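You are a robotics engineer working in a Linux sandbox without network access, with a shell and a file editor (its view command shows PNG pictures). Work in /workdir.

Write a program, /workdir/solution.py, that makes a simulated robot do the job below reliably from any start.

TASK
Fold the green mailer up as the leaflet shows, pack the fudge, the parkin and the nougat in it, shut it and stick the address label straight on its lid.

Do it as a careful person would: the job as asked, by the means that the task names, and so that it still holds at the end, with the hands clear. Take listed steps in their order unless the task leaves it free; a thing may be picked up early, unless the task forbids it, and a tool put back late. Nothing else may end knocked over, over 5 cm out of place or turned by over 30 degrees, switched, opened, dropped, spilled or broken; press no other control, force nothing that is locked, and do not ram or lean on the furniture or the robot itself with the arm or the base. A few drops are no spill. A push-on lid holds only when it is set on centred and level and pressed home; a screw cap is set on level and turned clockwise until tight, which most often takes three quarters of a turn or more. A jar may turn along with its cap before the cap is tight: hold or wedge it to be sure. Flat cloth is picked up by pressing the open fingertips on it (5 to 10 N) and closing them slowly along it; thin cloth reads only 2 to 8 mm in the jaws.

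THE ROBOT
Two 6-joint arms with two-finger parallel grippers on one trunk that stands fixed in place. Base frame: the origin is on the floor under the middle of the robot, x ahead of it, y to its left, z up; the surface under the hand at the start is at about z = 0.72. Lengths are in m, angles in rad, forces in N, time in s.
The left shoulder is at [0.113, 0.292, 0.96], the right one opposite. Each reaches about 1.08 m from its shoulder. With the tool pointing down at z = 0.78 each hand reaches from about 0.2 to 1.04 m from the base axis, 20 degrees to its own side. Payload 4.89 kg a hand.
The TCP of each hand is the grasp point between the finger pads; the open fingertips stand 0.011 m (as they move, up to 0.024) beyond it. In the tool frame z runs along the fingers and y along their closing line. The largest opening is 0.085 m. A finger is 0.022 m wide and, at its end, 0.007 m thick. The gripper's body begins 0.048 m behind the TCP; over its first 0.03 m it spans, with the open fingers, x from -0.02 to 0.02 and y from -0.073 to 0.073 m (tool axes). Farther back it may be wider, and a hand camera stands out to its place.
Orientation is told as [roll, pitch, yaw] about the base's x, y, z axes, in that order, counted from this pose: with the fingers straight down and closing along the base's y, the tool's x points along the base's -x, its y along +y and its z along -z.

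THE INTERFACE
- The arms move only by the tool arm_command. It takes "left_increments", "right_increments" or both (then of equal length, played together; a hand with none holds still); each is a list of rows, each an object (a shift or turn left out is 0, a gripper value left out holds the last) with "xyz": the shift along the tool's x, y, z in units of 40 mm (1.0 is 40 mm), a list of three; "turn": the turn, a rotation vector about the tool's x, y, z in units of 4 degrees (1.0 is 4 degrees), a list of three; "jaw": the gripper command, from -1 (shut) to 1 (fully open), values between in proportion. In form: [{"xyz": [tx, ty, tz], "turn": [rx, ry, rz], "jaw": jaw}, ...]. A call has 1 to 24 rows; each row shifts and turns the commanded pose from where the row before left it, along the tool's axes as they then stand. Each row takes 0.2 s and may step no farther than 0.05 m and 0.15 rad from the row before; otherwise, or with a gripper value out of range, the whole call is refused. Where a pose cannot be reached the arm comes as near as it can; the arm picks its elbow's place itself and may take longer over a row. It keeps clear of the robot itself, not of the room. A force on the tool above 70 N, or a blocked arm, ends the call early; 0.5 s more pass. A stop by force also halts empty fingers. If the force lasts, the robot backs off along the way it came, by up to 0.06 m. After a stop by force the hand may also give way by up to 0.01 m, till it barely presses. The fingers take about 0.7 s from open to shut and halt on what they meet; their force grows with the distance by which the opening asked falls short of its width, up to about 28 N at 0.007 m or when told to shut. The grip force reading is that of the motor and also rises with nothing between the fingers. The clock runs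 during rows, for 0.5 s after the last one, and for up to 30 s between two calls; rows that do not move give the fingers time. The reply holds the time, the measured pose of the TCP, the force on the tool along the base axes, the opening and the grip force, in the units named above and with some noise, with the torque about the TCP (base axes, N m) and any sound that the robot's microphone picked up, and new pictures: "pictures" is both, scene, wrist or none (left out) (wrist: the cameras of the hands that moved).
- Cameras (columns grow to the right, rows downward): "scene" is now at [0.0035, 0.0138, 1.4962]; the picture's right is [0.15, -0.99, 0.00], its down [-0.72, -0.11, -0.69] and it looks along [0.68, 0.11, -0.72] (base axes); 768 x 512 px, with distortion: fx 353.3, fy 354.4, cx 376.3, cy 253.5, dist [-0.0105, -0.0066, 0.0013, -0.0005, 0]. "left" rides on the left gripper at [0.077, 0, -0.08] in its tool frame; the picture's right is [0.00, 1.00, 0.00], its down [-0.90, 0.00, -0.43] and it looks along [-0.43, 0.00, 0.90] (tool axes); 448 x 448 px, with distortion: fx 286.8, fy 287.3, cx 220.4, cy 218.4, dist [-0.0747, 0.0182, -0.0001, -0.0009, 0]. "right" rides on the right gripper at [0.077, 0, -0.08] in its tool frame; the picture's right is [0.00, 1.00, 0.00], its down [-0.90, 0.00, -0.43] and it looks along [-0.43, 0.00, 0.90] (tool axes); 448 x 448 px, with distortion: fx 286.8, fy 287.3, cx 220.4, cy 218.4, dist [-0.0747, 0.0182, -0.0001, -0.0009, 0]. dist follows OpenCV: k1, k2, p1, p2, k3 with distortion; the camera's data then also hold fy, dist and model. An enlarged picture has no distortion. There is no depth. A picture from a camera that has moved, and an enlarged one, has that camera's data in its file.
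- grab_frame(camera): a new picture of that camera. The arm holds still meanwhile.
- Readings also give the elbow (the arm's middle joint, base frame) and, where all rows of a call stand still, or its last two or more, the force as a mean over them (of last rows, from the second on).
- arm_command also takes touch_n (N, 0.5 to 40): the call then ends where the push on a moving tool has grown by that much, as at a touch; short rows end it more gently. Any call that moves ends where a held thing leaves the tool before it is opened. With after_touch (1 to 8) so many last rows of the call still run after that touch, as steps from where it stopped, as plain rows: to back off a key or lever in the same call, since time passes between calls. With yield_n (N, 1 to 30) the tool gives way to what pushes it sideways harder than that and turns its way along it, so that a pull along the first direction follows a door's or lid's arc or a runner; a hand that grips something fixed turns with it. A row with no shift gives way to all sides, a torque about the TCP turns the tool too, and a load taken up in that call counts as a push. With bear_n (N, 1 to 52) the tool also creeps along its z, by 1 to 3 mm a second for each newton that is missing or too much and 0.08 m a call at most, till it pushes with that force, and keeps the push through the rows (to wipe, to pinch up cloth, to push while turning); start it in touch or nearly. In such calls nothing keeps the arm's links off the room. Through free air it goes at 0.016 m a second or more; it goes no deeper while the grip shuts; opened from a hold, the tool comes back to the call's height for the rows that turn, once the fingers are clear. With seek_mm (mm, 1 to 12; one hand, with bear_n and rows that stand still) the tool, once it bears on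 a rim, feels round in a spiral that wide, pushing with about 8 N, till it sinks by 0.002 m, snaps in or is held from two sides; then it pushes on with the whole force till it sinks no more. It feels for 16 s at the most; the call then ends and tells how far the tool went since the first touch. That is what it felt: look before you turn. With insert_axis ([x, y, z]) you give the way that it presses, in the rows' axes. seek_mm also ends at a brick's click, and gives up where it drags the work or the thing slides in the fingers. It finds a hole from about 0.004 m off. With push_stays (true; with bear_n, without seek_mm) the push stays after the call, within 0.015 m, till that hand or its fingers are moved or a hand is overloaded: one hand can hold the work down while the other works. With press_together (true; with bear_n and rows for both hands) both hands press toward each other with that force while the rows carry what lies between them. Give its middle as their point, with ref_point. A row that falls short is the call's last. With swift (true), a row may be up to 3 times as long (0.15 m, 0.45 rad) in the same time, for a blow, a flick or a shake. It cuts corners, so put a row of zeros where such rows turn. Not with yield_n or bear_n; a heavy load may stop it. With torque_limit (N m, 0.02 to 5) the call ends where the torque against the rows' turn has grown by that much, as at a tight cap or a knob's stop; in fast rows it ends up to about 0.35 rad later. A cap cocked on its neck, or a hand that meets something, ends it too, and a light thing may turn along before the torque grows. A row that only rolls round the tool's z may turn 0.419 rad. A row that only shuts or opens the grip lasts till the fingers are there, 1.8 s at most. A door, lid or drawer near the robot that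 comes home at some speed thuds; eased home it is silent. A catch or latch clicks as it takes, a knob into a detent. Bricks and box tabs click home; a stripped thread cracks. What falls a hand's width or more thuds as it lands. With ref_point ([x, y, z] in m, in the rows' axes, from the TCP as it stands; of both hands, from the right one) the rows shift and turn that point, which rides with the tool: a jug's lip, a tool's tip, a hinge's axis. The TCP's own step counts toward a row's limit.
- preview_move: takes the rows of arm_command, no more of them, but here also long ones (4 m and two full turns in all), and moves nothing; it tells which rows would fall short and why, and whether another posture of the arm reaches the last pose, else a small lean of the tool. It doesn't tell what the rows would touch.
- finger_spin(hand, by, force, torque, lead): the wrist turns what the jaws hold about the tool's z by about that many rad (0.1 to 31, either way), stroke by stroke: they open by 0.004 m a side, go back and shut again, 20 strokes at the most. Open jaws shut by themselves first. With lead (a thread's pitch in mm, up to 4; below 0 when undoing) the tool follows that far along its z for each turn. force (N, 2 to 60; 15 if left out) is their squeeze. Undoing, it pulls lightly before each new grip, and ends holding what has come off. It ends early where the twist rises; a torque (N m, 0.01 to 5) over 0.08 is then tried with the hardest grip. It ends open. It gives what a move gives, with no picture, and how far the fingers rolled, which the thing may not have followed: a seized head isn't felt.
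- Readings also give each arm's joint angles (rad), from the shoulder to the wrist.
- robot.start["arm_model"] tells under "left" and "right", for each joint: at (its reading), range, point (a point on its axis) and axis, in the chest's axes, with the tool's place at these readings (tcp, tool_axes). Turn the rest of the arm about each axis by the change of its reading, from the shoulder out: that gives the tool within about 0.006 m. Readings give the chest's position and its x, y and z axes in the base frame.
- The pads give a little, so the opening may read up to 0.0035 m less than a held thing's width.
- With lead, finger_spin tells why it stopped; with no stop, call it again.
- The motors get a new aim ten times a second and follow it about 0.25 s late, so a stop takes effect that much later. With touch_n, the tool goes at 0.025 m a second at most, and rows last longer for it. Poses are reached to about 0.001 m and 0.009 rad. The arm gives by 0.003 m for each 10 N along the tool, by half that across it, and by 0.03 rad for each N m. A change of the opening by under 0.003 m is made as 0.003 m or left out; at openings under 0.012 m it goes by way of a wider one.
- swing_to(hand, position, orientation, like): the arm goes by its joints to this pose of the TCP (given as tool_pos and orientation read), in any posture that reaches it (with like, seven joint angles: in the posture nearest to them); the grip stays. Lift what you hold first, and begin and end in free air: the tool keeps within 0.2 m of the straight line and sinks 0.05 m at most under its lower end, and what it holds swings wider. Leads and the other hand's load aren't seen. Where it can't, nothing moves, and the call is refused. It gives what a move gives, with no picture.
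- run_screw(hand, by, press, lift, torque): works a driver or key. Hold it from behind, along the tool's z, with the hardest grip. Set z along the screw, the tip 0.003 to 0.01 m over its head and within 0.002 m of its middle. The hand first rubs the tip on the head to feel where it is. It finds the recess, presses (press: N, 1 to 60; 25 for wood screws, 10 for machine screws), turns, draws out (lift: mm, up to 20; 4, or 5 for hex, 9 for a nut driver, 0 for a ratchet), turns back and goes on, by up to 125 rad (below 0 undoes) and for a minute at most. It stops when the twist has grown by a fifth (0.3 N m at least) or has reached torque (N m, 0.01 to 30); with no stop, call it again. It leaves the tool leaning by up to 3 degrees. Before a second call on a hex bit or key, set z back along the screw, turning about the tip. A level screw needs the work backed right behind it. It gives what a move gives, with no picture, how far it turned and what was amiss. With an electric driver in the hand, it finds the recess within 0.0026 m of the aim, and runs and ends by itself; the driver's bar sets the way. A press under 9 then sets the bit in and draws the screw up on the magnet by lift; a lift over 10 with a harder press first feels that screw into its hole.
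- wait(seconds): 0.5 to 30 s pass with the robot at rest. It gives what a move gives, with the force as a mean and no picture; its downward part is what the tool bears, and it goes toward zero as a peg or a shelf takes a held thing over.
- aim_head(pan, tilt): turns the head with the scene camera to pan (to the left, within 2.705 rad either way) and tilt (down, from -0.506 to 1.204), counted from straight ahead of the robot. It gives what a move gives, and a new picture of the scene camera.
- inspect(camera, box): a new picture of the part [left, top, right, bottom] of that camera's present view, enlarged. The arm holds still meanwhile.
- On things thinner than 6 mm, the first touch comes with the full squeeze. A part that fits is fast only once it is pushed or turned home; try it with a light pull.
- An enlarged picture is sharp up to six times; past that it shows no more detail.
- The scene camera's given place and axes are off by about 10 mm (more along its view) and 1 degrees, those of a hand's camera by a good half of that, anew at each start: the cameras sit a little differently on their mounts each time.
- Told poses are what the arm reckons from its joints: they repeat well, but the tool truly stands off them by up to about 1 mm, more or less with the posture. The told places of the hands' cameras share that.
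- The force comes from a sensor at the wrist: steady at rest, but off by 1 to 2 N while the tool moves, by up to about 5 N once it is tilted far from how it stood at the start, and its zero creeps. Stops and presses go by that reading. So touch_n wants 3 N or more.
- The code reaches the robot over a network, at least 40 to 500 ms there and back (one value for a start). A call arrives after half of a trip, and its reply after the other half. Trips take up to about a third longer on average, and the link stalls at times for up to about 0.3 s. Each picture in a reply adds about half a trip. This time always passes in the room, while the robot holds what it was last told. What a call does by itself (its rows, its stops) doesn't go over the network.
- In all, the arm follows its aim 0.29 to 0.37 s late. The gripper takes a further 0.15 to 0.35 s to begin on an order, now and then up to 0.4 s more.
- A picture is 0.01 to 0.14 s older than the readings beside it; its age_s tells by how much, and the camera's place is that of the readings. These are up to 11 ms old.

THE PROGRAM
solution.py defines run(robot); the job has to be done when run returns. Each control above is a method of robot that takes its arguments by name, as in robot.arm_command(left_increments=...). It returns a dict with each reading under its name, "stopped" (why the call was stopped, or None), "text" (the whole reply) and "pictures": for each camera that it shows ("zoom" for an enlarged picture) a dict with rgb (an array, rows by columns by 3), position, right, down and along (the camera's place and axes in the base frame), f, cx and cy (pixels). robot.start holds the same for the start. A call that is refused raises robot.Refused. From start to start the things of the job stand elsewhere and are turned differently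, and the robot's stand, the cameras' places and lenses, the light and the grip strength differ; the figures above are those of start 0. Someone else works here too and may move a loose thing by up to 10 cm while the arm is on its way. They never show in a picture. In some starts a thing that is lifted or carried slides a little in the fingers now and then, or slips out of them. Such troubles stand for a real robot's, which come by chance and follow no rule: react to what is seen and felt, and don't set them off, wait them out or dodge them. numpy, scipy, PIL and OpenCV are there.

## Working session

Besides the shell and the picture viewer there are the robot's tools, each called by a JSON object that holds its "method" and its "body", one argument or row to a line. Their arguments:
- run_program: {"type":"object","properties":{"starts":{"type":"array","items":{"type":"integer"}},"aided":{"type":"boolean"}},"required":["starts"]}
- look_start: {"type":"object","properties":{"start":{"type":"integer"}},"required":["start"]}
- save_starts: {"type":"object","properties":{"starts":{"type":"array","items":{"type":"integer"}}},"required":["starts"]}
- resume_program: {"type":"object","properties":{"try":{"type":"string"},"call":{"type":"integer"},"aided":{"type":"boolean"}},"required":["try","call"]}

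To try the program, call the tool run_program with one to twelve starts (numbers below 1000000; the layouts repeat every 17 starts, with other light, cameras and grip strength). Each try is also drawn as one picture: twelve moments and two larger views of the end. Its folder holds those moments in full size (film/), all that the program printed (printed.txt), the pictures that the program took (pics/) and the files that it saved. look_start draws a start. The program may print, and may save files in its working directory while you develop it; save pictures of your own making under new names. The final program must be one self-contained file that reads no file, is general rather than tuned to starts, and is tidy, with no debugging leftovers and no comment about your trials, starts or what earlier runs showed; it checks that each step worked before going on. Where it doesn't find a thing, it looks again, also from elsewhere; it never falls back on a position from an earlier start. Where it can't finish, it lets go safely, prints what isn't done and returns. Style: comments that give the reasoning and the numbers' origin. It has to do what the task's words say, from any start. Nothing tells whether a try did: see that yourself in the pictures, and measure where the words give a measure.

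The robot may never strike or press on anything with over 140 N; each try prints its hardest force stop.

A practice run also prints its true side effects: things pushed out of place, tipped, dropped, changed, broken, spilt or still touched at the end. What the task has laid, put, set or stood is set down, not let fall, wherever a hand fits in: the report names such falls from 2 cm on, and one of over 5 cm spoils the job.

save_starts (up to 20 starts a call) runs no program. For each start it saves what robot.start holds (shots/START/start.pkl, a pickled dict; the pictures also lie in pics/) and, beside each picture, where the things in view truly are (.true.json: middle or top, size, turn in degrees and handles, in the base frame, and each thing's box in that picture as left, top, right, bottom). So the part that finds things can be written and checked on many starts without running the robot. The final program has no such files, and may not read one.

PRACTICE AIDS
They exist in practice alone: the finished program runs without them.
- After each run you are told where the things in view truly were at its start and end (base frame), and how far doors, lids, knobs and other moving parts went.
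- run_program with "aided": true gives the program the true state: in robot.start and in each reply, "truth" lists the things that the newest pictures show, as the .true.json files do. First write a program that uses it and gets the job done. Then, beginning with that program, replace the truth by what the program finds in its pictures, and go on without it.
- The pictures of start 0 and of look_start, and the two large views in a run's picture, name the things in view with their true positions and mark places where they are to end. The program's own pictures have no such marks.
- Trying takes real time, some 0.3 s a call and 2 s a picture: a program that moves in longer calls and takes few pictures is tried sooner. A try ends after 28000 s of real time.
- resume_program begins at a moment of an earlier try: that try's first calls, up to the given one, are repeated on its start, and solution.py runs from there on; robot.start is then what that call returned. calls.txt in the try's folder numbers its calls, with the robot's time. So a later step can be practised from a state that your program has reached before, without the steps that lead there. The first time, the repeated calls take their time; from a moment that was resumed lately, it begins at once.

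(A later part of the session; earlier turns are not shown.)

```bash
cd /workdir; cat src/motion.py src/model.py
```

```text
from dataclasses import dataclass, replace
from itertools import product

import cv2
import numpy as np
from scipy import ndimage, optimize
from scipy.spatial.transform import Rotation

# ---------------------------------------------------------------------------
# Small geometry.  Lengths are in mm and angles in degrees throughout; they are
# converted only where the robot is read or commanded.
# ---------------------------------------------------------------------------

HANDS = ('left', 'right')
OTHER = {'left': 'right', 'right': 'left'}
SIDE = {'left': -1, 'right': 1}     # sign of the mailer's x on that hand's side
UP = np.array([0., 0., 1.])
TOOL_DOWN = np.diag([-1., 1., -1.])  # tool axes at orientation [0, 0, 0]
OPEN = 85.                          # widest opening
FINGER = 7.                         # thickness of a fingertip


class Failed(Exception):
    """A step did not work and cannot be put right."""


def vec(*values):
    return np.array(values, float)


def sin(angle):
    return np.sin(np.radians(angle))


def cos(angle):
    return np.cos(np.radians(angle))


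def heading(v):
    return np.degrees(np.arctan2(v[1], v[0]))


def wrap(angle, period=360.):
    return (angle + period / 2) % period - period / 2


def unit(v):
    return v / np.linalg.norm(v)


def turn(rotation_vector):
    return Rotation.from_rotvec(np.radians(rotation_vector)).as_matrix()


def level(angle):
    """Level unit vector with this heading."""
    return vec(cos(angle), sin(angle), 0)


def tip_depth(opening):
    """How far the fingertips stand beyond the TCP: they swing on 57 mm links,
    from 24 mm when shut to 11 mm when open."""
    return 24.2 - 53 * (1 - np.sqrt(1 - (opening / 114.3 - 0.08) ** 2))


@dataclass
class Frame:
    """Where a thing stands: a point and a turn about the vertical."""
    origin: np.ndarray
    yaw: float

    def way(self, x, y, z=0.):
        return turn(self.yaw * UP) @ vec(x, y, z)

    def at(self, x, y, z=0.):
        return self.origin + self.way(x, y, z)

    def to_world(self, points):
        return self.origin + np.asarray(points) @ turn(self.yaw * UP).T

    def to_local(self, points):
        return (np.asarray(points) - self.origin) @ turn(self.yaw * UP)


@dataclass
class Pose:
    """A hand's pose.  The tool is first turned by yaw about the vertical, then
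    leant by the level rotation vector lean.  Yaw is not wrapped, so that moving
    between two poses never takes the way through the wrist's end stop."""
    tcp: np.ndarray
    yaw: float
    lean: np.ndarray
    opening: float

    @property
    def axes(self):
        return turn(self.lean) @ turn(self.yaw * UP) @ TOOL_DOWN

    @property
    def tip(self):
        return self.tcp + self.axes[:, 2] * tip_depth(self.opening)

    def shifted(self, by):
        return replace(self, tcp=self.tcp + by)

    def at_height(self, z):
        return self.shifted((z - self.tip[2]) * UP)

    def jaws(self, opening):
        return replace(self, opening=opening)

    def toward(self, other, part):
        return Pose(self.tcp + part * (other.tcp - self.tcp), self.yaw + part * (other.yaw - self.yaw),
                    self.lean + part * (other.lean - self.lean), other.opening)


def tip_pose(tip, yaw, opening=0., lean=0., toward=0., corner=None):
    """Pose with the fingertips' middle at tip and the wrist leaning toward a
    heading.  With corner, a direction, it is the tips' foremost edge in that
    direction that lies at tip (a finger is 22 mm wide)."""
    pose = Pose(tip, yaw, lean * level(toward + 90), opening)
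    axes = pose.axes
    offset = vec(0, 0, tip_depth(opening))
    if corner is not None:
        along = corner @ axes[:, :2]
        offset[:2] = np.sign(along) * (abs(along) > 0.1) * (11, opening / 2 + FINGER)
    return pose.shifted(-axes @ offset)


# ---------------------------------------------------------------------------
# The arms
# ---------------------------------------------------------------------------

def arm_points(hand, pose):
    """Shoulder, elbow, the three wrist joints and the TCP for this pose in the
    arm's usual posture, or None if it is out of reach.  The link lengths are the
    distances between the joints of the robot's arm model."""
    mirror = vec(1, SIDE[hand], 1)      # work it out for the right arm
    pan_axis = vec(60, -420, 960)
    tcp, x, z = pose.tcp * mirror, pose.axes[:, 0] * mirror, pose.axes[:, 2] * mirror
    wrist3 = tcp - 242 * z
    out = wrist3 - pan_axis
    if np.hypot(*out[:2]) < 200:
        return None
    pan = heading(out) - np.degrees(np.arcsin(134 / np.hypot(*out[:2])))
    ahead, across = level(pan), level(pan + 90)
    link = unit(np.cross(z, across))
    wrist2 = wrist3 - 100 * link
    wrist1 = wrist2 - 127 * across
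    reach = vec((wrist1 - pan_axis) @ ahead, wrist1[2] - pan_axis[2])
    span = np.linalg.norm(reach)
    # 425 + 392 mm is the straight arm; the last joint stops at 175 degrees.
    if not 150 < span < 805 or x @ link > cos(12):
        return None
    rise = heading(reach) + np.degrees(np.arccos((span ** 2 + 425 ** 2 - 392 ** 2) / (850 * span)))
    elbow = pan_axis + 425 * (cos(rise) * ahead + sin(rise) * UP) + 7 * across
    return np.array([pan_axis + 138 * across, elbow, wrist1, wrist2, wrist3, tcp]) * mirror


def arm_balls(hand, pose):
    """Balls (x, y, z, radius) that cover forearm, wrist, gripper and camera."""
    _, elbow, wrist1, wrist2, wrist3, tcp = arm_points(hand, pose)
    x, y, z = pose.axes.T
    half = pose.opening / 2
    links = [(elbow, wrist1, 60), (wrist1, wrist2, 62), (wrist2, wrist3, 62), (wrist3, tcp - 90 * z, 45),
             (tcp - 80 * z + 40 * x, tcp - 80 * z + 77 * x, 20)]
    for s in (-1, 1):
        links += [(pose.tip - 10 * z + s * (half + 3) * y, pose.tip - 40 * z + s * (half + 8) * y, 13),
                  (pose.tip - 50 * z + s * (half + 15) * y, tcp - 80 * z + s * 50 * y, 20)]
    return np.vstack([np.c_[np.linspace(a, b, 5), np.full(5, r)] for a, b, r in links])


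def arm_gap(left, right):
    """Room between the two arms at these poses; negative if one can't be reached."""
    if arm_points('left', left) is None or arm_points('right', right) is None:
        return -1e3
    a, b = arm_balls('left', left), arm_balls('right', right)
    return (np.linalg.norm(a[:, None, :3] - b[:, :3], axis=2) - a[:, None, 3] - b[:, 3]).min()


def wrist_yaw(hand, point, yaw, period=360.):
    """Of the yaws equal to this one, that nearest the middle of the wrist's range."""
    out = point[:2] * vec(1, SIDE[hand]) - (60, -420)
    middle = SIDE[hand] * (heading(out) - np.degrees(np.arcsin(134 / max(np.hypot(*out), 200))))
    return middle + wrap(yaw - middle, period)


class Arms:
    """Turns absolute poses into the robot's incremental rows."""

    def __init__(self, robot):
        self.robot = robot
        self.reading = dict(robot.start)
        self.aim = {hand: self.measured(hand) for hand in HANDS}    # the commanded poses
        self.pressing = set()

    def call(self, name, **arguments):
        reply = getattr(self.robot, name)(**arguments)
        self.reading.update(reply)
        return reply

    def measured(self, hand):
        tcp = 1000 * np.array(self.reading[hand + '_tool_pos'])
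        rotation = Rotation.from_euler('xyz', self.reading[hand + '_orientation']).as_matrix()
        back = rotation[:, 2]
        lean = np.degrees(np.arctan2(np.hypot(*back[:2]), back[2])) * level(heading(back) + 90)
        yaw = wrist_yaw(hand, tcp + 242 * back, heading(turn(-lean) @ rotation[:, 0]))
        return Pose(tcp, yaw, lean, float(np.clip(self.opening(hand), 0, OPEN)))

    def opening(self, hand):
        return 1000 * self.reading[hand + '_opening']

    def force(self, hand):
        return np.array(self.reading[hand + '_wrist_force'])

    def heard(self, sound):
        return sound in self.reading['text']

    def go(self, hand, *poses, **options):
        return self.move({hand: poses}, **options)

    def insist(self, hand, pose, **options):
        """Go on to the pose although card slides between the fingers, which the
        robot takes for a lost grip."""
        for _ in range(5):
            if not self.go(hand, pose, **options) or not self.heard('the held thing left'):
                return

    def move(self, paths, step=45., swing=8., **options):
        """Lead each hand through its poses, in step with the other, in rows of at
        most step mm and swing degrees.  Returns whether the move was stopped."""
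        rows = {hand: [self.aim[hand]] for hand in paths}
        for k in range(max(map(len, paths.values()))):
            legs = {hand: (rows[hand][-1], path[min(k, len(path) - 1)]) for hand, path in paths.items()}
            count = max(self._rows_needed(a, b, step, swing) for a, b in legs.values())
            for hand, (a, b) in legs.items():
                rows[hand] += [a.toward(b, (i + 1) / count) for i in range(count)]
        for first in range(0, max(map(len, rows.values())) - 1, 24):
            part = {hand: poses[first:first + 25] for hand, poses in rows.items()}
            if self._play(part, options):
                return True
        return False

    @staticmethod
    def _rows_needed(a, b, step, swing):
        marks = Rotation.from_matrix([a.toward(b, t).axes for t in np.linspace(0, 1, 9)])
        angle = 8 * np.degrees((marks[:-1].inv() * marks[1:]).magnitude().max())
        return max(1, int(np.ceil(max(np.linalg.norm(b.tcp - a.tcp) / step, angle / swing) - 1e-6)))

    def _play(self, part, options):
        """One arm_command.  The robot keeps a hand's commanded pose from call to
        call, except that a hand without rows settles where it stands and a stop
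        leaves the aim as far along the rows as the tool got."""
        increments = {}
        for hand, poses in part.items():
            increments[hand + '_increments'] = [
                {'xyz': ((b.tcp - a.tcp) @ a.axes / 40).tolist(),
                 'turn': (np.degrees(Rotation.from_matrix(a.axes.T @ b.axes).as_rotvec()) / 4).tolist(),
                 **({'jaw': 2 * b.opening / OPEN - 1} if b.opening != a.opening else {})}
                for a, b in zip(poses, poses[1:])]
        stopped = self.call('arm_command', **increments, **options)['stopped']
        self.pressing -= set(part)
        for hand in HANDS:
            now = self.measured(hand)
            if self.heard(hand + ' hand out of reach'):
                self.aim[hand], stopped = replace(now, opening=part[hand][-1].opening), True
            elif hand in part and self.heard('the commanded pose is now the measured one'):
                self.aim[hand] = now
            elif hand in part:
                self.aim[hand] = self._nearest(part[hand], now.tcp) if stopped else part[hand][-1]
            elif hand not in self.pressing:
                self.aim[hand] = replace(now, opening=self.aim[hand].opening)
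        if self.heard('the arm was blocked'):
            raise Failed('an arm was blocked')
        return bool(stopped)

    @staticmethod
    def _nearest(poses, point):
        options = []
        for a, b in zip(poses, poses[1:]):
            line = b.tcp - a.tcp
            options.append(a.toward(b, np.clip((point - a.tcp) @ line / (line @ line + 1e-9), 0, 1)))
        return min(options, key=lambda pose: np.linalg.norm(pose.tcp - point))

    def travel(self, targets, height):
        """Go to these poses by way of a safe height of the fingertips."""
        def raised(hand, pose):
            options = (pose.at_height(z) for z in np.arange(height, pose.tip[2], -10))
            return next((option for option in options if arm_points(hand, option) is not None), pose)
        self.move({hand: (raised(hand, self.aim[hand]), raised(hand, pose), pose) for hand, pose in targets.items()})

    def feel(self, hand, way, force=3., step=2.):
        """Move by way until something is touched; returns whether it was."""
        return self.go(hand, self.aim[hand].shifted(way), step=step, touch_n=force)

    def jaws(self, hand, opening):
        self.go(hand, self.aim[hand].jaws(opening))

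    def press(self, hand, force):
        """Come down on the work and go on pressing while the other hand works.
        The push is built up straight down (the arm gives 1 mm for 2 N), since a
        leaning tool that creeps along its fingers would shove the work aside."""
        if not self.feel(hand, -16 * UP):
            return False
        self.go(hand, self.aim[hand].shifted(-force / 2 * UP))
        along = -self.force(hand) @ self.aim[hand].axes[:, 2]
        self.go(hand, self.aim[hand], bear_n=float(np.clip(along, 1, 50)), push_stays=True)
        self.pressing.add(hand)
        return True

    def let_up(self, hand, by=20.):
        """End a press.  The commanded pose lies deep in the work by then; it is
        raised first, and taken from the readings again once the hand is free."""
        depth = max(0., (self.measured(hand).tcp - self.aim[hand].tcp)[2])
        self.go(hand, self.aim[hand].shifted((depth + by) * UP))
        self.aim[hand] = replace(self.measured(hand), opening=self.aim[hand].opening)


# ---------------------------------------------------------------------------
# The mailer.  Its frame lies on the table under the middle of the base, with x
# to its right and y toward the lid.  The sizes are those of the flat blank.
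# ---------------------------------------------------------------------------

TABLE = 720.
CARD = 2.6                  # thickness; the creases hinge half way through it
HALF_LENGTH, HALF_DEPTH = 103.2, 64.
WALL = 73.
LID, TUCK = 124.7, 66.3
SQUARE = -90.               # the mailer's yaw with its front toward the robot


def _panels():
    """name: (the panel it hangs on, its outline).  An outline begins at one end of
    the crease and ends at the other, and runs counter-clockwise."""
    def whole(half):
        return half + [(-x, y) for x, y in half[::-1]]

    panels = {
        'base': (None, whole([(103.2, -64), (103.2, 64)])),
        'front': ('base', whole([(-100, -64), (-100, -136.6), (-11, -136.6), (-8, -129)])),
        'back': ('base', whole([(100, 64), (100, 137)])),
        'lid': ('back', whole([(92, 137), (92, 261.7)])),
        'tuck': ('lid', whole([(87, 261.7), (87, 308), (81, 322), (67, 328)]))}
    on_the_right = {
        'outer': ('base', [(103.2, -64), (176.3, -64), (176.3, 64), (103.2, 64)]),
        'top': ('outer', [(176.3, -64), (183, -64), (183, 64), (176.3, 64)]),
        'inner': ('top', [(183, -58), (255.2, -58), (255.2, 58), (183, 58)]),
        'front ear': ('front', [(100, -135), (135, -133), (160, -119), (160, -66.5), (100, -66.5)]),
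        'back ear': ('back', [(100, 66.5), (160, 66.5), (160, 119), (135, 133), (100, 135)]),
        'wing': ('lid', [(92, 139), (135, 160), (156, 191), (156, 232), (92, 255)])}
    for name, (parent, outline) in on_the_right.items():
        for side in HANDS:
            points = [(SIDE[side] * x, y) for x, y in outline][::SIDE[side]]
            panels[f'{side} {name}'] = (f'{side} {parent}' if parent in on_the_right else parent, points)
    return {name: (parent, np.c_[outline, np.zeros(len(outline))]) for name, (parent, outline) in panels.items()}


PANELS = _panels()


def placed(name, folds, points):
    """Where points of a panel, given on the flat blank with z from the card's
    middle, lie in the mailer's frame when the creases are folded by these angles."""
    parent, outline = PANELS[name]
    if parent is None:
        return points + CARD / 2 * UP
    rotation = turn(folds.get(name, 0) * unit(outline[0] - outline[-1]))
    return placed(parent, folds, (points - outline[0]) @ rotation.T + outline[0])
```

```bash
cd /workdir; cat src/fold.py src/lid.py src/dev.py src/exp.py
```

```text
PRY = 56.                   # opening of the jaws that raise a flap


class Flap:
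    """All that hangs on one crease of the base, taken as one stiff panel."""

    def __init__(self, box, facing, distance, length, mirror=1):
        self.heading, self.mirror = box.yaw + facing, mirror
        self.out, self.along = level(self.heading), level(self.heading + 90 * mirror)
        self.crease = box.origin + distance * self.out + CARD / 2 * UP
        self.length = length
        self.pried = min(22., length / 6)    # how high its edge is lifted by friction

    def point(self, radius, angle, along):
        """A point on its outer face when it is raised by angle."""
        ray, normal = (cos(a) * self.out + sin(a) * UP for a in (angle, angle - 90))
        return self.crease + along * self.along + radius * ray + CARD / 2 * normal

    def pusher(self, point, yaw, lean=0., opening=0.):
        """Fingers side by side along the crease, leaning outward, with the middle
        of their tips' inner edge at point."""
        return tip_pose(point, yaw, opening, lean, self.heading, corner=-self.out)

    def prier(self, point, yaw, finger, skew, roll):
        """Open fingers with the outer corner of one (+1 or -1 along the crease) at
        point; skew turns finger +1 ahead of the other, and roll raises it."""
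        return tip_pose(point, yaw + skew * self.mirror, PRY, roll, self.heading - 90 * self.mirror,
                        corner=finger * self.along - self.out)

    def sweep(self, along, yaw, angles, lean, squeeze=2.):
        """Poses that push it through these angles.  While it is flatter than the
        fingers, its free edge rides on their side, held by friction and so by a
        squeeze along the card, until the push is steeper than the friction angle
        of 30 degrees.  Later the tips push on its face, and low down, where they
        bend no other crease."""
        poses = []
        for angle in angles:
            tilt = min(lean, angle / 3)
            depth = np.interp(angle, (10, 50), (self.pried - 2, 12))
            short = np.interp(self.length * sin(angle), (30, 70), (squeeze, 0.5))
            if angle < 90 - tilt:
                point = self.point(self.length - short, angle, along) - depth * (sin(tilt) * self.out + cos(tilt) * UP)
            else:
                radius = self.length - short - depth
                point = self.point(np.interp(angle, (100, 130), (radius, min(radius, 95))), angle, along)
            poses.append(self.pusher(point, yaw, tilt, PRY))
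        return poses

    def bend(self, along, yaw, angles, lean):
        radius = min(self.length - 12.5, 95)
        return [self.pusher(self.point(radius, angle, along), yaw, lean, PRY) for angle in angles]


def front_flap(box):
    return Flap(box, -90, HALF_DEPTH, 72.6)


def back_flap(box):
    return Flap(box, 90, HALF_DEPTH, 264.)


def side_flap(box, side):
    return Flap(box, 90 - 90 * side, HALF_LENGTH, 152., side)


def steps(first, last, step=6.):
    return np.linspace(first, last, int(np.ceil(abs(last - first) / step)) + 1)


PARK = {hand: tip_pose(vec(400, -520 * SIDE[hand], TABLE + 300), 0, 0) for hand in HANDS}


class Job:
    def __init__(self, robot):
        self.arms = Arms(robot)
        self.box = None
        self.folds = {}
        self.height = TABLE + 130       # fingertips clear everything from here up

    def park(self, *hands):
        self.arms.travel({hand: PARK[hand] for hand in hands or HANDS}, self.height)

    def pin(self, hand, pose, force):
        self.arms.travel({hand: pose.shifted(12 * UP)}, self.height)
        if not self.arms.press(hand, force):
            raise Failed('the mailer was not under the hand')

    def pry(self, hand, flap, along, yaw, squeeze):
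        """Get a finger below the edge of a flap that lies flat; returns the flap's
        angle then, or None.  No fingertip fits under the card, so one finger is
        pressed against the edge and lifts it 12 mm by friction while the other
        stays down on the table, ready to take over."""
        arms, half, lift = self.arms, PRY / 2 + FINGER, flap.pried
        corner = flap.point(flap.length + 9, 0, along + half)
        start = flap.prier(corner, yaw, 1, 6, 0)
        arms.travel({hand: start.shifted(6 * UP)}, self.height)
        if not arms.feel(hand, -12 * UP):
            return None
        floor = arms.measured(hand).tip[2]
        arms.go(hand, arms.aim[hand].shifted(3 * UP), arms.aim[hand].at_height(floor + 0.1))
        rep(arms, self.box, f'floor {floor - TABLE:.1f}', hand)
        free = arms.force(hand)
        for _ in range(3):      # a touch that builds up no force was a rub on the table
            beyond = (arms.aim[hand].tcp - start.tcp) @ flap.out + 20
            if beyond < 1 or not arms.feel(hand, -beyond * flap.out, 4, 1):
                return None
            edge = corner + arms.aim[hand].tcp - start.tcp
            rep(arms, self.box, 'edge', hand)
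            arms.go(hand, arms.aim[hand].shifted(-squeeze * flap.out))
            rep(arms, self.box, 'preload', hand)
            if (arms.force(hand) - free) @ flap.out > 3:
                break
        else:
            return None
        flap.crease = flap.crease + ((edge - corner) @ flap.out + 9) * flap.out

        def held(height):
            return edge + height * UP - (squeeze + height ** 2 / (2 * flap.length)) * flap.out
        roll = np.degrees(np.arcsin((lift - 1) / (2 * half)))
        low = held(lift) - 2 * half * cos(roll) * flap.along - (lift - 1) * UP
        arms.go(hand, *[flap.prier(held(t * lift), yaw, 1, 6, t * roll) for t in steps(0, 1, 2.5 / lift)[1:]])
        rep(arms, self.box, 'lifted', hand)
        arms.go(hand, flap.prier(held(lift), yaw, 1, 0, roll), flap.prier(low, yaw, -1, -6, roll), swing=3)
        rep(arms, self.box, 'handed', hand)
        return np.degrees(np.arcsin((lift + 8) / flap.length))

    def plan_front(self, box):
        """Of the ways to pin the base and raise the front wall, the one that
        leaves most room between the arms."""
        flap, plans = front_flap(box), []
        for hand, side, flip, spin, away in product(HANDS, (-1, 1), (0, 180), (0, 90, 180, 270), (45, 90, 135)):
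            other, along = OTHER[hand], 28 * side
            spot = box.at(along, 28, CARD)
            pin = tip_pose(spot, wrist_yaw(other, spot, box.yaw + spin), 0, 15, box.yaw + away)
            yaw = wrist_yaw(hand, box.origin, flap.heading + flip)
            gap = min(arm_gap(**{hand: pose, other: pin}) for pose in flap.sweep(along, yaw, (0, 70, 110, 140)))
            plans.append((gap, hand, along, yaw, pin))
        return max(plans, key=lambda plan: plan[0])

    def handle(self, hand, box, yaw, opening):
        """The grip on the raised front wall, below its thumb notch."""
        return tip_pose(box.at(0, -HALF_DEPTH, 32), yaw, 0).jaws(opening)

    def carry(self, goal):
        arms, box = self.arms, self.box
        change = wrap(goal.yaw - box.yaw)
        hand = 'left' if box.origin[1] + goal.origin[1] > 0 else 'right'
        yaw = wrist_yaw(hand, box.origin, box.yaw + change / 2, 180) - change / 2
        arms.travel({hand: self.handle(hand, box, yaw, 60)}, self.height)
        arms.jaws(hand, 0)
        rep(arms, box, 'grip', hand)
        way = [Frame(box.origin + t * (goal.origin - box.origin), box.yaw + t * change) for t in np.linspace(0, 1, 9)]
        arms.go(hand, *[self.handle(hand, at, yaw + at.yaw - box.yaw, 0) for at in way[1:]], step=20, swing=4)
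        arms.jaws(hand, 60)
        self.box = goal
        self.park(hand)

    def against(self, name, folds, spot, lean, toward, yaw=0.):
        """Shut fingers with their tips against the outer face of a panel, at this
        spot of the blank; they lean toward a heading in the mailer's frame."""
        point, normal = self.face(name, folds, *spot)
        pose = tip_pose(point, self.box.yaw - SQUARE + yaw, 0, lean, self.box.yaw + toward)
        return pose.shifted(abs(normal @ pose.axes[:, :2]) @ (11, FINGER) * normal)

    def fold_ear(self, hand, wall, angle=148):
        """Turn in the ear on this hand's side of the front or the back wall.  At the
        back the fingers lean far out at first, to pass under the lid's wing."""
        arms, side, end = self.arms, SIDE[hand], 1 if wall == 'back' else -1
        name = f'{hand} {wall} ear'

        def pose(a):
            lean, swung = (np.interp(a, (0, 45, 90, 150), knots) for knots in ((57, 55, 38, 20), (-20, 0, 20, 25)))
            if wall == 'front':
                lean, swung = 15, -40 + a / 2.5
            return self.against(name, {**self.folds, name: a}, (144 * side, 88 * end), lean, 90 - side * (90 - end * -swung))
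        start = pose(0).shifted(self.box.way(0, 14 * end))
        arms.travel({hand: start.shifted(self.box.way(60 * side, 0, 45))}, TABLE + 100)
        arms.go(hand, start)
        rep(arms, self.box, 'start', hand)
        for a0, a1 in ((0, 45), (45, 90), (90, 120), (120, angle)):
            arms.go(hand, *[pose(a) for a in steps(a0, a1, 10)])
            rep(arms, self.box, f'ear {a1}', hand)
        arms.call('wait', seconds=7)
        rep(arms, self.box, 'ear', hand)
        arms.go(hand, *[pose(a) for a in steps(angle, 70, 15)], pose(70).shifted(self.box.way(90 * side, 0, 70)))
        rep(arms, self.box, 'ear rest', hand)

    def face(self, name, folds, x, y):
        """Where a spot of the blank lies on a panel's outer face, and the face's normal."""
        point, beyond = self.box.to_world(placed(name, folds, np.array([(x, y, -CARD / 2), (x, y, -CARD / 2 - 1)])))
        return point, beyond - point

    def rolled(self, side, angle, radius):
        """A point on an inner wall that is rolled in by angle while the outer wall
        stands upright.  Of the two creases at the top the outer one gives first."""
        hand, top = HANDS[side > 0], min(90, 0.7 * angle)
        folds = {hand + ' outer': 90, hand + ' top': top, hand + ' inner': angle - top}
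        return self.face(hand + ' inner', folds, side * (183 + radius), -20)[0]

    def straddle(self, side, angle, gap=0.5):
        """Jaws across a side wall: one fingertip on the inner wall, which is rolled
        in by angle, the other outside the outer wall.  An open finger curls up when
        it is pushed end on, so the hand leans to take the push on its pad."""
        out = self.box.way(side, 0)
        lean = np.interp(angle, (90, 120, 150), (25, 18, 0))
        inner = self.rolled(side, angle, 63)
        opening = (HALF_LENGTH + CARD / 2 + gap - (inner - self.box.origin) @ out) / cos(lean)
        middle = inner + opening / 2 * (cos(lean) * out - sin(lean) * UP)
        return tip_pose(middle, self.box.yaw + 90, opening, lean, heading(out))

    def draw_walls_up(self, hand):
        """Hold the front and the back wall upright with one hand: its open fingers
        press on the tops of two ears and drag them toward each other."""
        arms, side = self.arms, SIDE[hand]

        def pose(z, opening):
            return tip_pose(self.box.at(102 * side, -1, z), self.box.yaw + 90 + 90 * side, opening)
        arms.travel({hand: pose(86, OPEN)}, self.height)
        if not arms.feel(hand, -16 * UP):
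            raise Failed('the ears were not under the hand')
        top = arms.measured(hand).tip[2] - TABLE
        rep(arms, self.box, 'ears touched', hand)
        arms.go(hand, *[pose(top - 3 + t * (68 - top), OPEN - 33 * t) for t in np.linspace(0, 1, 9)])
        arms.go(hand, arms.aim[hand], bear_n=14., push_stays=True)
        arms.pressing.add(hand)
        rep(arms, self.box, 'drawn', hand)

    def pin_base(self, hand):
        side = SIDE[hand]
        self.pin(hand, tip_pose(self.box.at(45 * side, -2, CARD), self.box.yaw + 90 + 90 * side, 0, 8, self.box.yaw + 90 - 90 * side), 25)

    def fold_side(self, hand, first):
        arms, box, side, other = self.arms, self.box, SIDE[hand], OTHER[hand]
        flap, yaw = side_flap(box, side), box.yaw + 90 + 90 * side
        angle = self.pry(hand, flap, -20, yaw, 3)
        box.origin = box.origin + (flap.crease - side_flap(box, side).crease)
        log('side at', box.origin)
        arms.go(hand, *flap.sweep(-20, yaw, [angle], 15), swing=3)
        arms.go(hand, *flap.sweep(-20, yaw, steps(angle, 55, 4), 15))
        if first:
            arms.go(hand, *flap.sweep(-20, yaw, steps(55, 27, 5), 15))
            rep(arms, box, 'side raised', hand)
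            arms.let_up(other)
            self.draw_walls_up(other)
        arms.go(hand, *flap.sweep(-20, yaw, steps(30 if first else 58, 88, 4), 15))
        rep(arms, box, f'side 88', hand)
        arms.go(hand, *[flap.pusher(self.rolled(side, a, 60), yaw, 15 - a / 4, PRY) for a in steps(0, 60, 8)])
        arms.go(hand, *[tip_pose(self.rolled(side, 60 + spin / 7.5, 62)
                                 + (11 * cos(spin) + (PRY / 2 + spin / 6.4 + FINGER) * sin(spin)) * flap.out,
                                 yaw - side * spin, PRY + spin / 3.2) for spin in steps(0, 90, 7.5)[1:]])
        arms.go(hand, self.straddle(side, 84, 5), step=5, swing=4)
        rep(arms, box, 'straddle', hand)
        if first:
            arms.insist(other, arms.aim[other].at_height(TABLE + 72))
            rep(arms, box, 'eased', other)
        roll = [self.straddle(side, a, np.interp(a, (100, 145), (3, 0.5))) for a in (100, 115, 130, 145, 160, 170)]
        for pose in roll:
            arms.insist(hand, pose, step=4, swing=3)
            rep(arms, box, f'roll {arms.aim[hand].opening:.0f} f={arms.reading[hand + "_finger_force"]}', hand)
        home = self.straddle(side, 180).jaws(0).shifted(2 * UP - 0.7 * flap.out)
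        arms.insist(hand, home, step=2)
        rep(arms, box, f'squeeze f={arms.reading[hand + "_finger_force"]}', hand)
        for d in (10, 13, 16):
            arms.insist(hand, home.shifted(-d * UP), step=2)
            rep(arms, box, f'down f={arms.reading[hand + "_finger_force"]}', hand)
        arms.insist(hand, home.shifted(-6 * UP))
        arms.insist(hand, roll[-1])
        rep(arms, box, 'open', hand)
        for pose in roll[-2::-2]:
            arms.insist(hand, pose, step=10)
        rep(arms, box, 'up', hand)
        arms.let_up(other)

    # -- the lid ------------------------------------------------------------

    def pin_wall(self, hand):
        side = SIDE[hand]
        self.pin(hand, tip_pose(self.box.at(109 * side, -25, 76), self.box.yaw + 90 + 90 * side, 0, 18, self.box.yaw + 90 - 90 * side), 18)

    def wing_pose(self, hand, angle):
        side, name = SIDE[hand], hand + ' wing'
        lean, swung = (np.interp(angle, (0, 45, 90, 170), knots) for knots in ((55, 55, 45, 40), (-25, 5, 30, 60)))
        return self.against(name, {**self.folds, name: angle}, (136 * side, 178), lean, 90 - side * (90 + swung))

    def fold_wing(self, hand, angle=172):
        arms, side = self.arms, SIDE[hand]
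        start = self.wing_pose(hand, 0).shifted(self.box.way(0, 16))
        arms.travel({hand: start.shifted(self.box.way(80 * side, 0, 20))}, TABLE + 130)
        arms.go(hand, start)
        rep(arms, self.box, 'start', hand)
        for a0, a1 in ((0, 45), (45, 90), (90, 130), (130, angle)):
            arms.go(hand, *[self.wing_pose(hand, a) for a in steps(a0, a1, 10)])
            rep(arms, self.box, f'wing {a1}', hand)
        arms.call('wait', seconds=7)
        rep(arms, self.box, 'wing', hand)
        arms.go(hand, *[self.wing_pose(hand, a) for a in steps(angle, 75, 15)], self.wing_pose(hand, 75).shifted(self.box.way(90 * side, -30, 30)))
        rep(arms, self.box, 'wing rest', hand)

    def tuck_grip(self, hand, lid, tuck, opening):
        """The grip on the tuck from beyond its free edge."""
        folds = {**self.folds, 'lid': lid, 'tuck': tuck}
        point = self.box.to_world(placed('tuck', folds, vec(30 * SIDE[hand], 302, 0)))
        return tip_pose(point, self.box.yaw + 180, 0, folds['back'] + lid + tuck - 90, self.box.yaw - 90).jaws(opening)

    def crease_tuck(self, hand, angle=85):
        arms = self.arms
        arms.travel({hand: self.tuck_grip(hand, 0, 0, OPEN)}, TABLE + 290)
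        rep(arms, self.box, 'over tuck', hand)
        arms.jaws(hand, 0)
        rep(arms, self.box, 'gripped', hand)
        for a0, a1 in ((0, 30), (30, 60), (60, angle)):
            arms.go(hand, *[self.tuck_grip(hand, 0, a, 0) for a in steps(a0, a1, 5)])
            rep(arms, self.box, f'tuck {a1}', hand)
        arms.call('wait', seconds=5)
        arms.go(hand, *[self.tuck_grip(hand, 0, a, 0) for a in steps(angle, 50, 5)])
        arms.jaws(hand, 50)
        arms.go(hand, arms.aim[hand].shifted(-60 * arms.aim[hand].axes[:, 2]))
        rep(arms, self.box, 'tuck rest', hand)

    def astride(self, hand, lid, tuck, gap=0.):
        """Open fingers astride the tuck's crease, one tip on the lid, one on the tuck."""
        folds = {**self.folds, 'lid': lid, 'tuck': tuck}
        rear, rear_normal = self.face('lid', folds, 30 * SIDE[hand], 232)
        front, front_normal = self.face('tuck', folds, 30 * SIDE[hand], 301)
        span = rear + gap * rear_normal - front - gap * front_normal
        lean = np.degrees(np.arcsin(span[2] / np.linalg.norm(span)))
        return tip_pose(front + gap * front_normal + span / 2, self.box.yaw + 180, np.linalg.norm(span), lean, self.box.yaw - 90)

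    def on_lid(self, hand, lid, lean, opening):
        """The rear fingertip's inner edge on the lid."""
        point, normal = self.face('lid', {**self.folds, 'lid': lid}, 30 * SIDE[hand], 232)
        across = cos(lean) * self.box.way(0, -1) - sin(lean) * UP
        return tip_pose(point + opening / 2 * across, self.box.yaw + 180, opening, lean, self.box.yaw - 90)

    def shut(self, hand):
        arms = self.arms
        start = self.astride(hand, 5, 50, 6)
        arms.go(hand, start.shifted(-70 * start.axes[:, 2] + 30 * UP), start)
        rep(arms, self.box, 'astride', hand)
        way = ((5, 50), (12, 65), (20, 80), (30, 95), (40, 106), (50, 106), (58, 106), (64, 106), (70, 104))
        for lid, tuck in way:
            arms.insist(hand, self.astride(hand, lid, tuck), step=5, swing=3)
            rep(arms, self.box, f'shut {lid} {tuck}', hand)
            if lid in (40, 70): zoom(arms, self.box.at(0, 0, 100), 200)
        for lid, lean, opening in ((70, 35, 56), (72, 15, 56), (75, -5, 56), (78, -15, 50), (80, -15, 0), (84, -8, 0), (87, -3, 0), (90, 0, 0), (92, 0, 0)):
            arms.insist(hand, self.on_lid(hand, lid, lean, opening), step=5, swing=4)
            rep(arms, self.box, f'press {lid}', hand)
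        zoom(arms, self.box.at(0, 0, 100), 200)
        arms.call('wait', seconds=8)
        rep(arms, self.box, 'pressed', hand)
        arms.go(hand, arms.aim[hand].at_height(TABLE + 150), step=10)
        rep(arms, self.box, 'shut', hand)

np.set_printoptions(suppress=True,linewidth=200)
def log(*a):
    with open('log.txt','a') as f: print(*a,file=f)
_call=Arms.call
def _c(s,name,**k):
    s.n=getattr(s,'n',0)+1
    r=_call(s,name,**k)
    for l in r['text'].split('\n'):
        if name not in('inspect','grab_frame') and l and not l.startswith(('t:','left_','right_','chest','head','truth','left joints','right joints')) and ('changed by as much' not in l or not hasattr(s,'said') and not setattr(s,'said',1)): log(f'   [{s.n}]>',l[:250])
    s.known={**getattr(s,'known',{}),**{t['name'].replace('green mailer ','').replace('green ',''):t for t in r.get('truth',[])}}
    return r
Arms.call=_c
def truth(g): return {t['name'].replace('green mailer ','').replace('green ',''):t for t in g.reading.get('truth',[])}
def tbox(g):
    m=truth(g)['mailer']; return Frame(vec(m['centre'][0]*1000,m['centre'][1]*1000,720),m['yaw'])
def rep(g,b,tag,*hands):
    o=f'[{getattr(g,"n",0)} {g.reading["t"]:.0f}s] {tag}'; B=turn(b.yaw*UP)
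    for h in hands:
        m=g.measured(h)
        o+=f' |{h[0]} tip={np.round(b.to_local(m.tip),1)} e={np.round((m.tcp-g.aim[h].tcp)@B,1)} F={np.round(g.force(h)@B,1)} o={g.opening(h):.1f}'
    T=truth(g)
    o+=' '+' '.join(f"{''.join(w[0] for w in n.split())}={t['now']:.0f}" for n,t in sorted(T.items()) if 'now' in t and abs(t['now'])>0.5)
    if 'mailer' in T: o+=f" box={np.round(b.to_local(vec(*T['mailer']['centre'])*1000))},{T['mailer']['yaw']},{T['mailer']['tilt']}"
    log(' '.join(o.split()))
def zoom(g,p,r=250):
    c=g.cam if hasattr(g,'cam') else g.call('grab_frame',camera='scene')['pictures']['scene']
    g.cam=c; d=p/1000-c['position']; z=d@c['along']; u=c['cx']+c['f']*(d@c['right'])/z; v=c['cy']+c['f']*(d@c['down'])/z; w=c['f']*r/1000/z
    return g.call('inspect',camera='scene',box=[int(max(0,u-w)),int(max(0,v-w*2/3)),int(min(768,u+w)),int(min(512,v+w*2/3))])

import pickle,os
def snap(g,tag,*pics):
    """save pictures with the truth for offline vision work"""
    os.makedirs('snaps',exist_ok=True)
    pickle.dump({'pics':pics,'truth':dict(getattr(g,'known',{})),'reading':{k:v for k,v in g.reading.items() if k not in('pictures','truth')}},open(f'snaps/{getattr(g,"n",0):03d}_{tag}.pkl','wb'))
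def look(g,b,tag,r=330):
    g.cam=g.call('grab_frame',camera='scene')['pictures']['scene']
    z=zoom(g,b.origin+60*UP,r)['pictures']['zoom']; snap(g,tag,g.cam,z); rep(g,b,tag)
def resume(robot,pressing=(),**folds):
    j=Job(robot); g=j.arms; j.folds=folds
    if 'mailer' not in truth(g): g.call('grab_frame',camera='scene')
    j.box=tbox(g)
    for h in HANDS:
        if g.aim[h].opening<2: g.aim[h]=replace(g.aim[h],opening=0)
    for h,d in dict(pressing).items(): g.pressing.add(h); g.aim[h]=g.aim[h].shifted(-d*UP)
    return j,g,j.box
def lgrip(h,L,y,z,dip,o):
    yaw=wrist_yaw(h,L.at(0,-250),L.yaw,180)
    return tip_pose(L.at(0,y,z),yaw,0,90-dip,L.yaw-90).jaws(o)
def lrep(g,tag):
    T=truth(g); log('      ',*[(T[n]['centre'],T[n]['yaw'],T[n]['tilt'],T[n]['foot_top_z']) for n in ('address label','label feeder') if n in T])
def hand(g,h,tag):
    p=g.call('grab_frame',camera=h)['pictures'][h]; snap(g,tag,p); lrep(g,tag)
def tile(h,L,dip,r,o=0):
    return lgrip(h,L,-15.3-r*cos(dip),r*sin(dip),dip,o)
def run(robot):
    j=Job(robot); g=j.arms; h='right'; L=Frame(vec(589,-242,795),-123); b=L
    g.pressing.add('left'); g.aim[h]=replace(g.aim[h],opening=50)
    M=Frame(L.at(36,0),L.yaw)
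    g.go(h,tile(h,M,30,15,50)); rep(g,b,'in',h)
    g.jaws(h,12); rep(g,b,'12',h)
    g.jaws(h,0); rep(g,b,'shut',h); hand(g,h,'o')
    for z in (1,2,3,4,5,6,7,8,10,12):
        g.insist(h,tile(h,M,30,15).shifted(z*UP),step=1); rep(g,b,f'{z}',h); lrep(g,'')
```

```bash
cd /workdir; sed -n '/^def run/,$p' runs/032_start0/solution.py; echo ------; sed -n '/^def run/,$p' runs/031_start0/solution.py; echo -----; ls runs; cat tmp/clear.py
```

```text
def run(robot):
    j,g,b=resume(robot,front=88,back=88)
    g.call('grab_frame',camera='scene')
    T=dict(truth(g)); log(list(T))
    h='left'
    for name,under,c,yw in (('fudge',0,(744,534),142),('parkin',2,(876,477),165),('nougat',4,(885,560),175)):
        w={'fudge':52,'parkin':55,'nougat':48}[name]
        s=Frame(vec(*c,720),yw)
        yaw=wrist_yaw(h,s.origin,s.yaw,180)
        grip=tip_pose(s.origin+3*UP-6*level(yaw),yaw,w).jaws(80)
        g.travel({h:grip.shifted(120*UP)},TABLE+150)
        p=g.call('grab_frame',camera=h)['pictures'][h]; snap(g,name,p)
        g.go(h,grip)
        for o in (w+6,w+3,w,w-3) if under else (w+6,0):
            g.jaws(h,o); log(name,o,g.opening(h),g.reading[h+'_finger_force'])
        up=g.aim[h].shifted(100*UP)
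        g.go(h,up); log(name,'up',g.opening(h),g.reading[h+'_finger_force'],g.force(h))
        p=g.call('grab_frame',camera=h)['pictures'][h]; snap(g,name+'_held',p)
        k=['fudge','parkin','nougat'].index(name)
        put=replace(tip_pose(b.at(0,-2,CARD+3+16*k),b.yaw+90,w),opening=g.aim[h].opening)
        via=put.shifted(b.way(-160,-40)).at_height(TABLE+110)
        g.go(h,via,put.shifted(b.way(0,-12)).at_height(TABLE+110),put.at_height(TABLE+90),put.shifted(6*UP))
        rep(g,b,'over',h)
        log(g.feel(h,-10*UP,3,1)); rep(g,b,'down',h)
        g.jaws(h,w+10)
        g.go(h,g.aim[h].at_height(TABLE+90),g.aim[h].shifted(b.way(0,-12)).at_height(TABLE+110),replace(via,opening=w+10))
    j.park(); look(g,b,'packed',300)
------
def run(robot):
    j,g,b=resume(robot,{'left':12})
    zoom(g,b.at(120,0,30),130)
    j.fold_side('right',True)
    j.park(); look(g,b,'side',300); j.pin_base('right')
    zoom(g,b.at(-120,0,30),130)
    j.fold_side('left',False)
    j.park(); look(g,b,'sides',300)
-----
002_start15
003_start0
004_start0
005_start0
006_start0
007_start0
008_start0
009_start0
010_start0
011_start0
012_start0
013_start0
014_start0
015_start0
016_start0
017_start0
018_start0
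019_start0
020_start0
021_start0
022_start0
023_start0
024_start0
025_start0
026_start0
027_start0
028_start0
029_start0
030_start0
031_start0
032_start0
033_start0
034_start0
035_start0
036_start0
037_start0
038_start0
039_start0
040_start16
041_start16
042_start0
043_start16
044_start16
import sys; sys.path.insert(0,'/workdir')
from solution import *
def seg(a,b,d=4):
    a,b=np.array(a,float),np.array(b,float); return np.linspace(a,b,int(np.linalg.norm(b-a)/d)+2)
def cloud(o):
    s=o/114.2-.086; c=np.sqrt(1-s*s); a=41.2-np.degrees(np.arcsin(s))
    K=vec(12.7+57.1*s,61.4+57.1*c); J=K+(17.9,-6.5); E=vec(30.6+31.5*cos(a)+4.1*sin(a),54.9+31.5*sin(a)-4.1*cos(a)); t=138+tip_depth(o)
    parts={}
    def add(n,line,w):
        P=np.vstack([seg(p,q,3) for p,q in zip(line,line[1:])])
        parts.setdefault(n,[]).extend([(x,sg*y,z) for y,z in P for sg in(-1,1) for x in np.linspace(-w,w,5)])
    add('tip',[(o/2,t-10),(o/2,t),(o/2+7,t),(o/2+7.5,t-10)],11)
    add('pad',[(o/2,t-37),(o/2,t-13)],11); add('pad',[(o/2+7.5,t-13),(o/2+9,t-25),(o/2+16,K[1]+10)],11)
    add('link',[(o/2+16,K[1]+10),J+(5,2),E+(6,2),E+(4,-5),(36,50)],13.5)
    add('link',[K+(-5,3),(8,66)],19.5); add('link',[K+(5,3),(18,62)],19.5); add('palm',[(0,76),(25,76)],20)
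    parts['body']=[(r*cos(a),r*sin(a),z) for z,r in [(60,30),(55,37.5),(40,37.5),(20,37.5),(0,38),(-20,42),(-40,42),(-70,50),(-104,62),(-140,55)] for a in range(0,360,15)]
    al,dn=vec(-.43,0,.9),vec(-.9,0,-.43)
    parts['cam']=[vec(77,y,58)+u*dn+w*al for y in np.linspace(-22,22,5) for u in np.linspace(-22,22,5) for w in(2,-12,-25)]
    parts['plug']=[(x,y,z) for x in(-40,-58) for y in(-18,0,18) for z in(55,35,15)]
    return {n:np.array(p,float)-(0,0,138) for n,p in parts.items()}
def pdist(name,folds,P):
    ol=PANELS[name][1]; F=placed(name,folds,np.array([[0,0,0],[1,0,0],[0,1,0],[0,0,1.]])); L=(P-F[0])@(F[1:]-F[0]).T
    q=L[:,:2]; A=ol[:,:2]; B=np.roll(A,-1,0); d=B-A
    t=np.clip(((q[:,None]-A)*d).sum(2)/(d*d).sum(1),0,1); e=np.linalg.norm(q[:,None]-A-t[...,None]*d,axis=2).min(1)
    ins=(((A[:,1]>q[:,None,1])!=(B[:,1]>q[:,None,1]))&(q[:,None,0]<A[:,0]+d[:,0]*(q[:,None,1]-A[:,1])/(d[:,1]+1e-9))).sum(1)%2==1
    return np.hypot(np.where(ins,0,e),L[:,2])-CARD/2
def clear(box,pose,folds,lim=12,tag=''):
    out=[]
    for n,p in cloud(pose.opening).items():
        P=box.to_local(pose.tcp+p@pose.axes.T)
        if P[:,2].min()<lim: out.append(f'{n}~table {P[:,2].min():.0f}')
        for name in PANELS:
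            d=pdist(name,folds,P).min()
            if d<lim: out.append(f'{n}~{name} {d:.0f}')
    print(tag,', '.join(out))
def both(l,r):
    from scipy.spatial import cKDTree
    A,B=[np.vstack([p.tcp+c@p.axes.T for c in cloud(p.opening).values()]) for p in (l,r)]
    return round(cKDTree(A).query(B)[0].min()),round(arm_gap(l,r))
```

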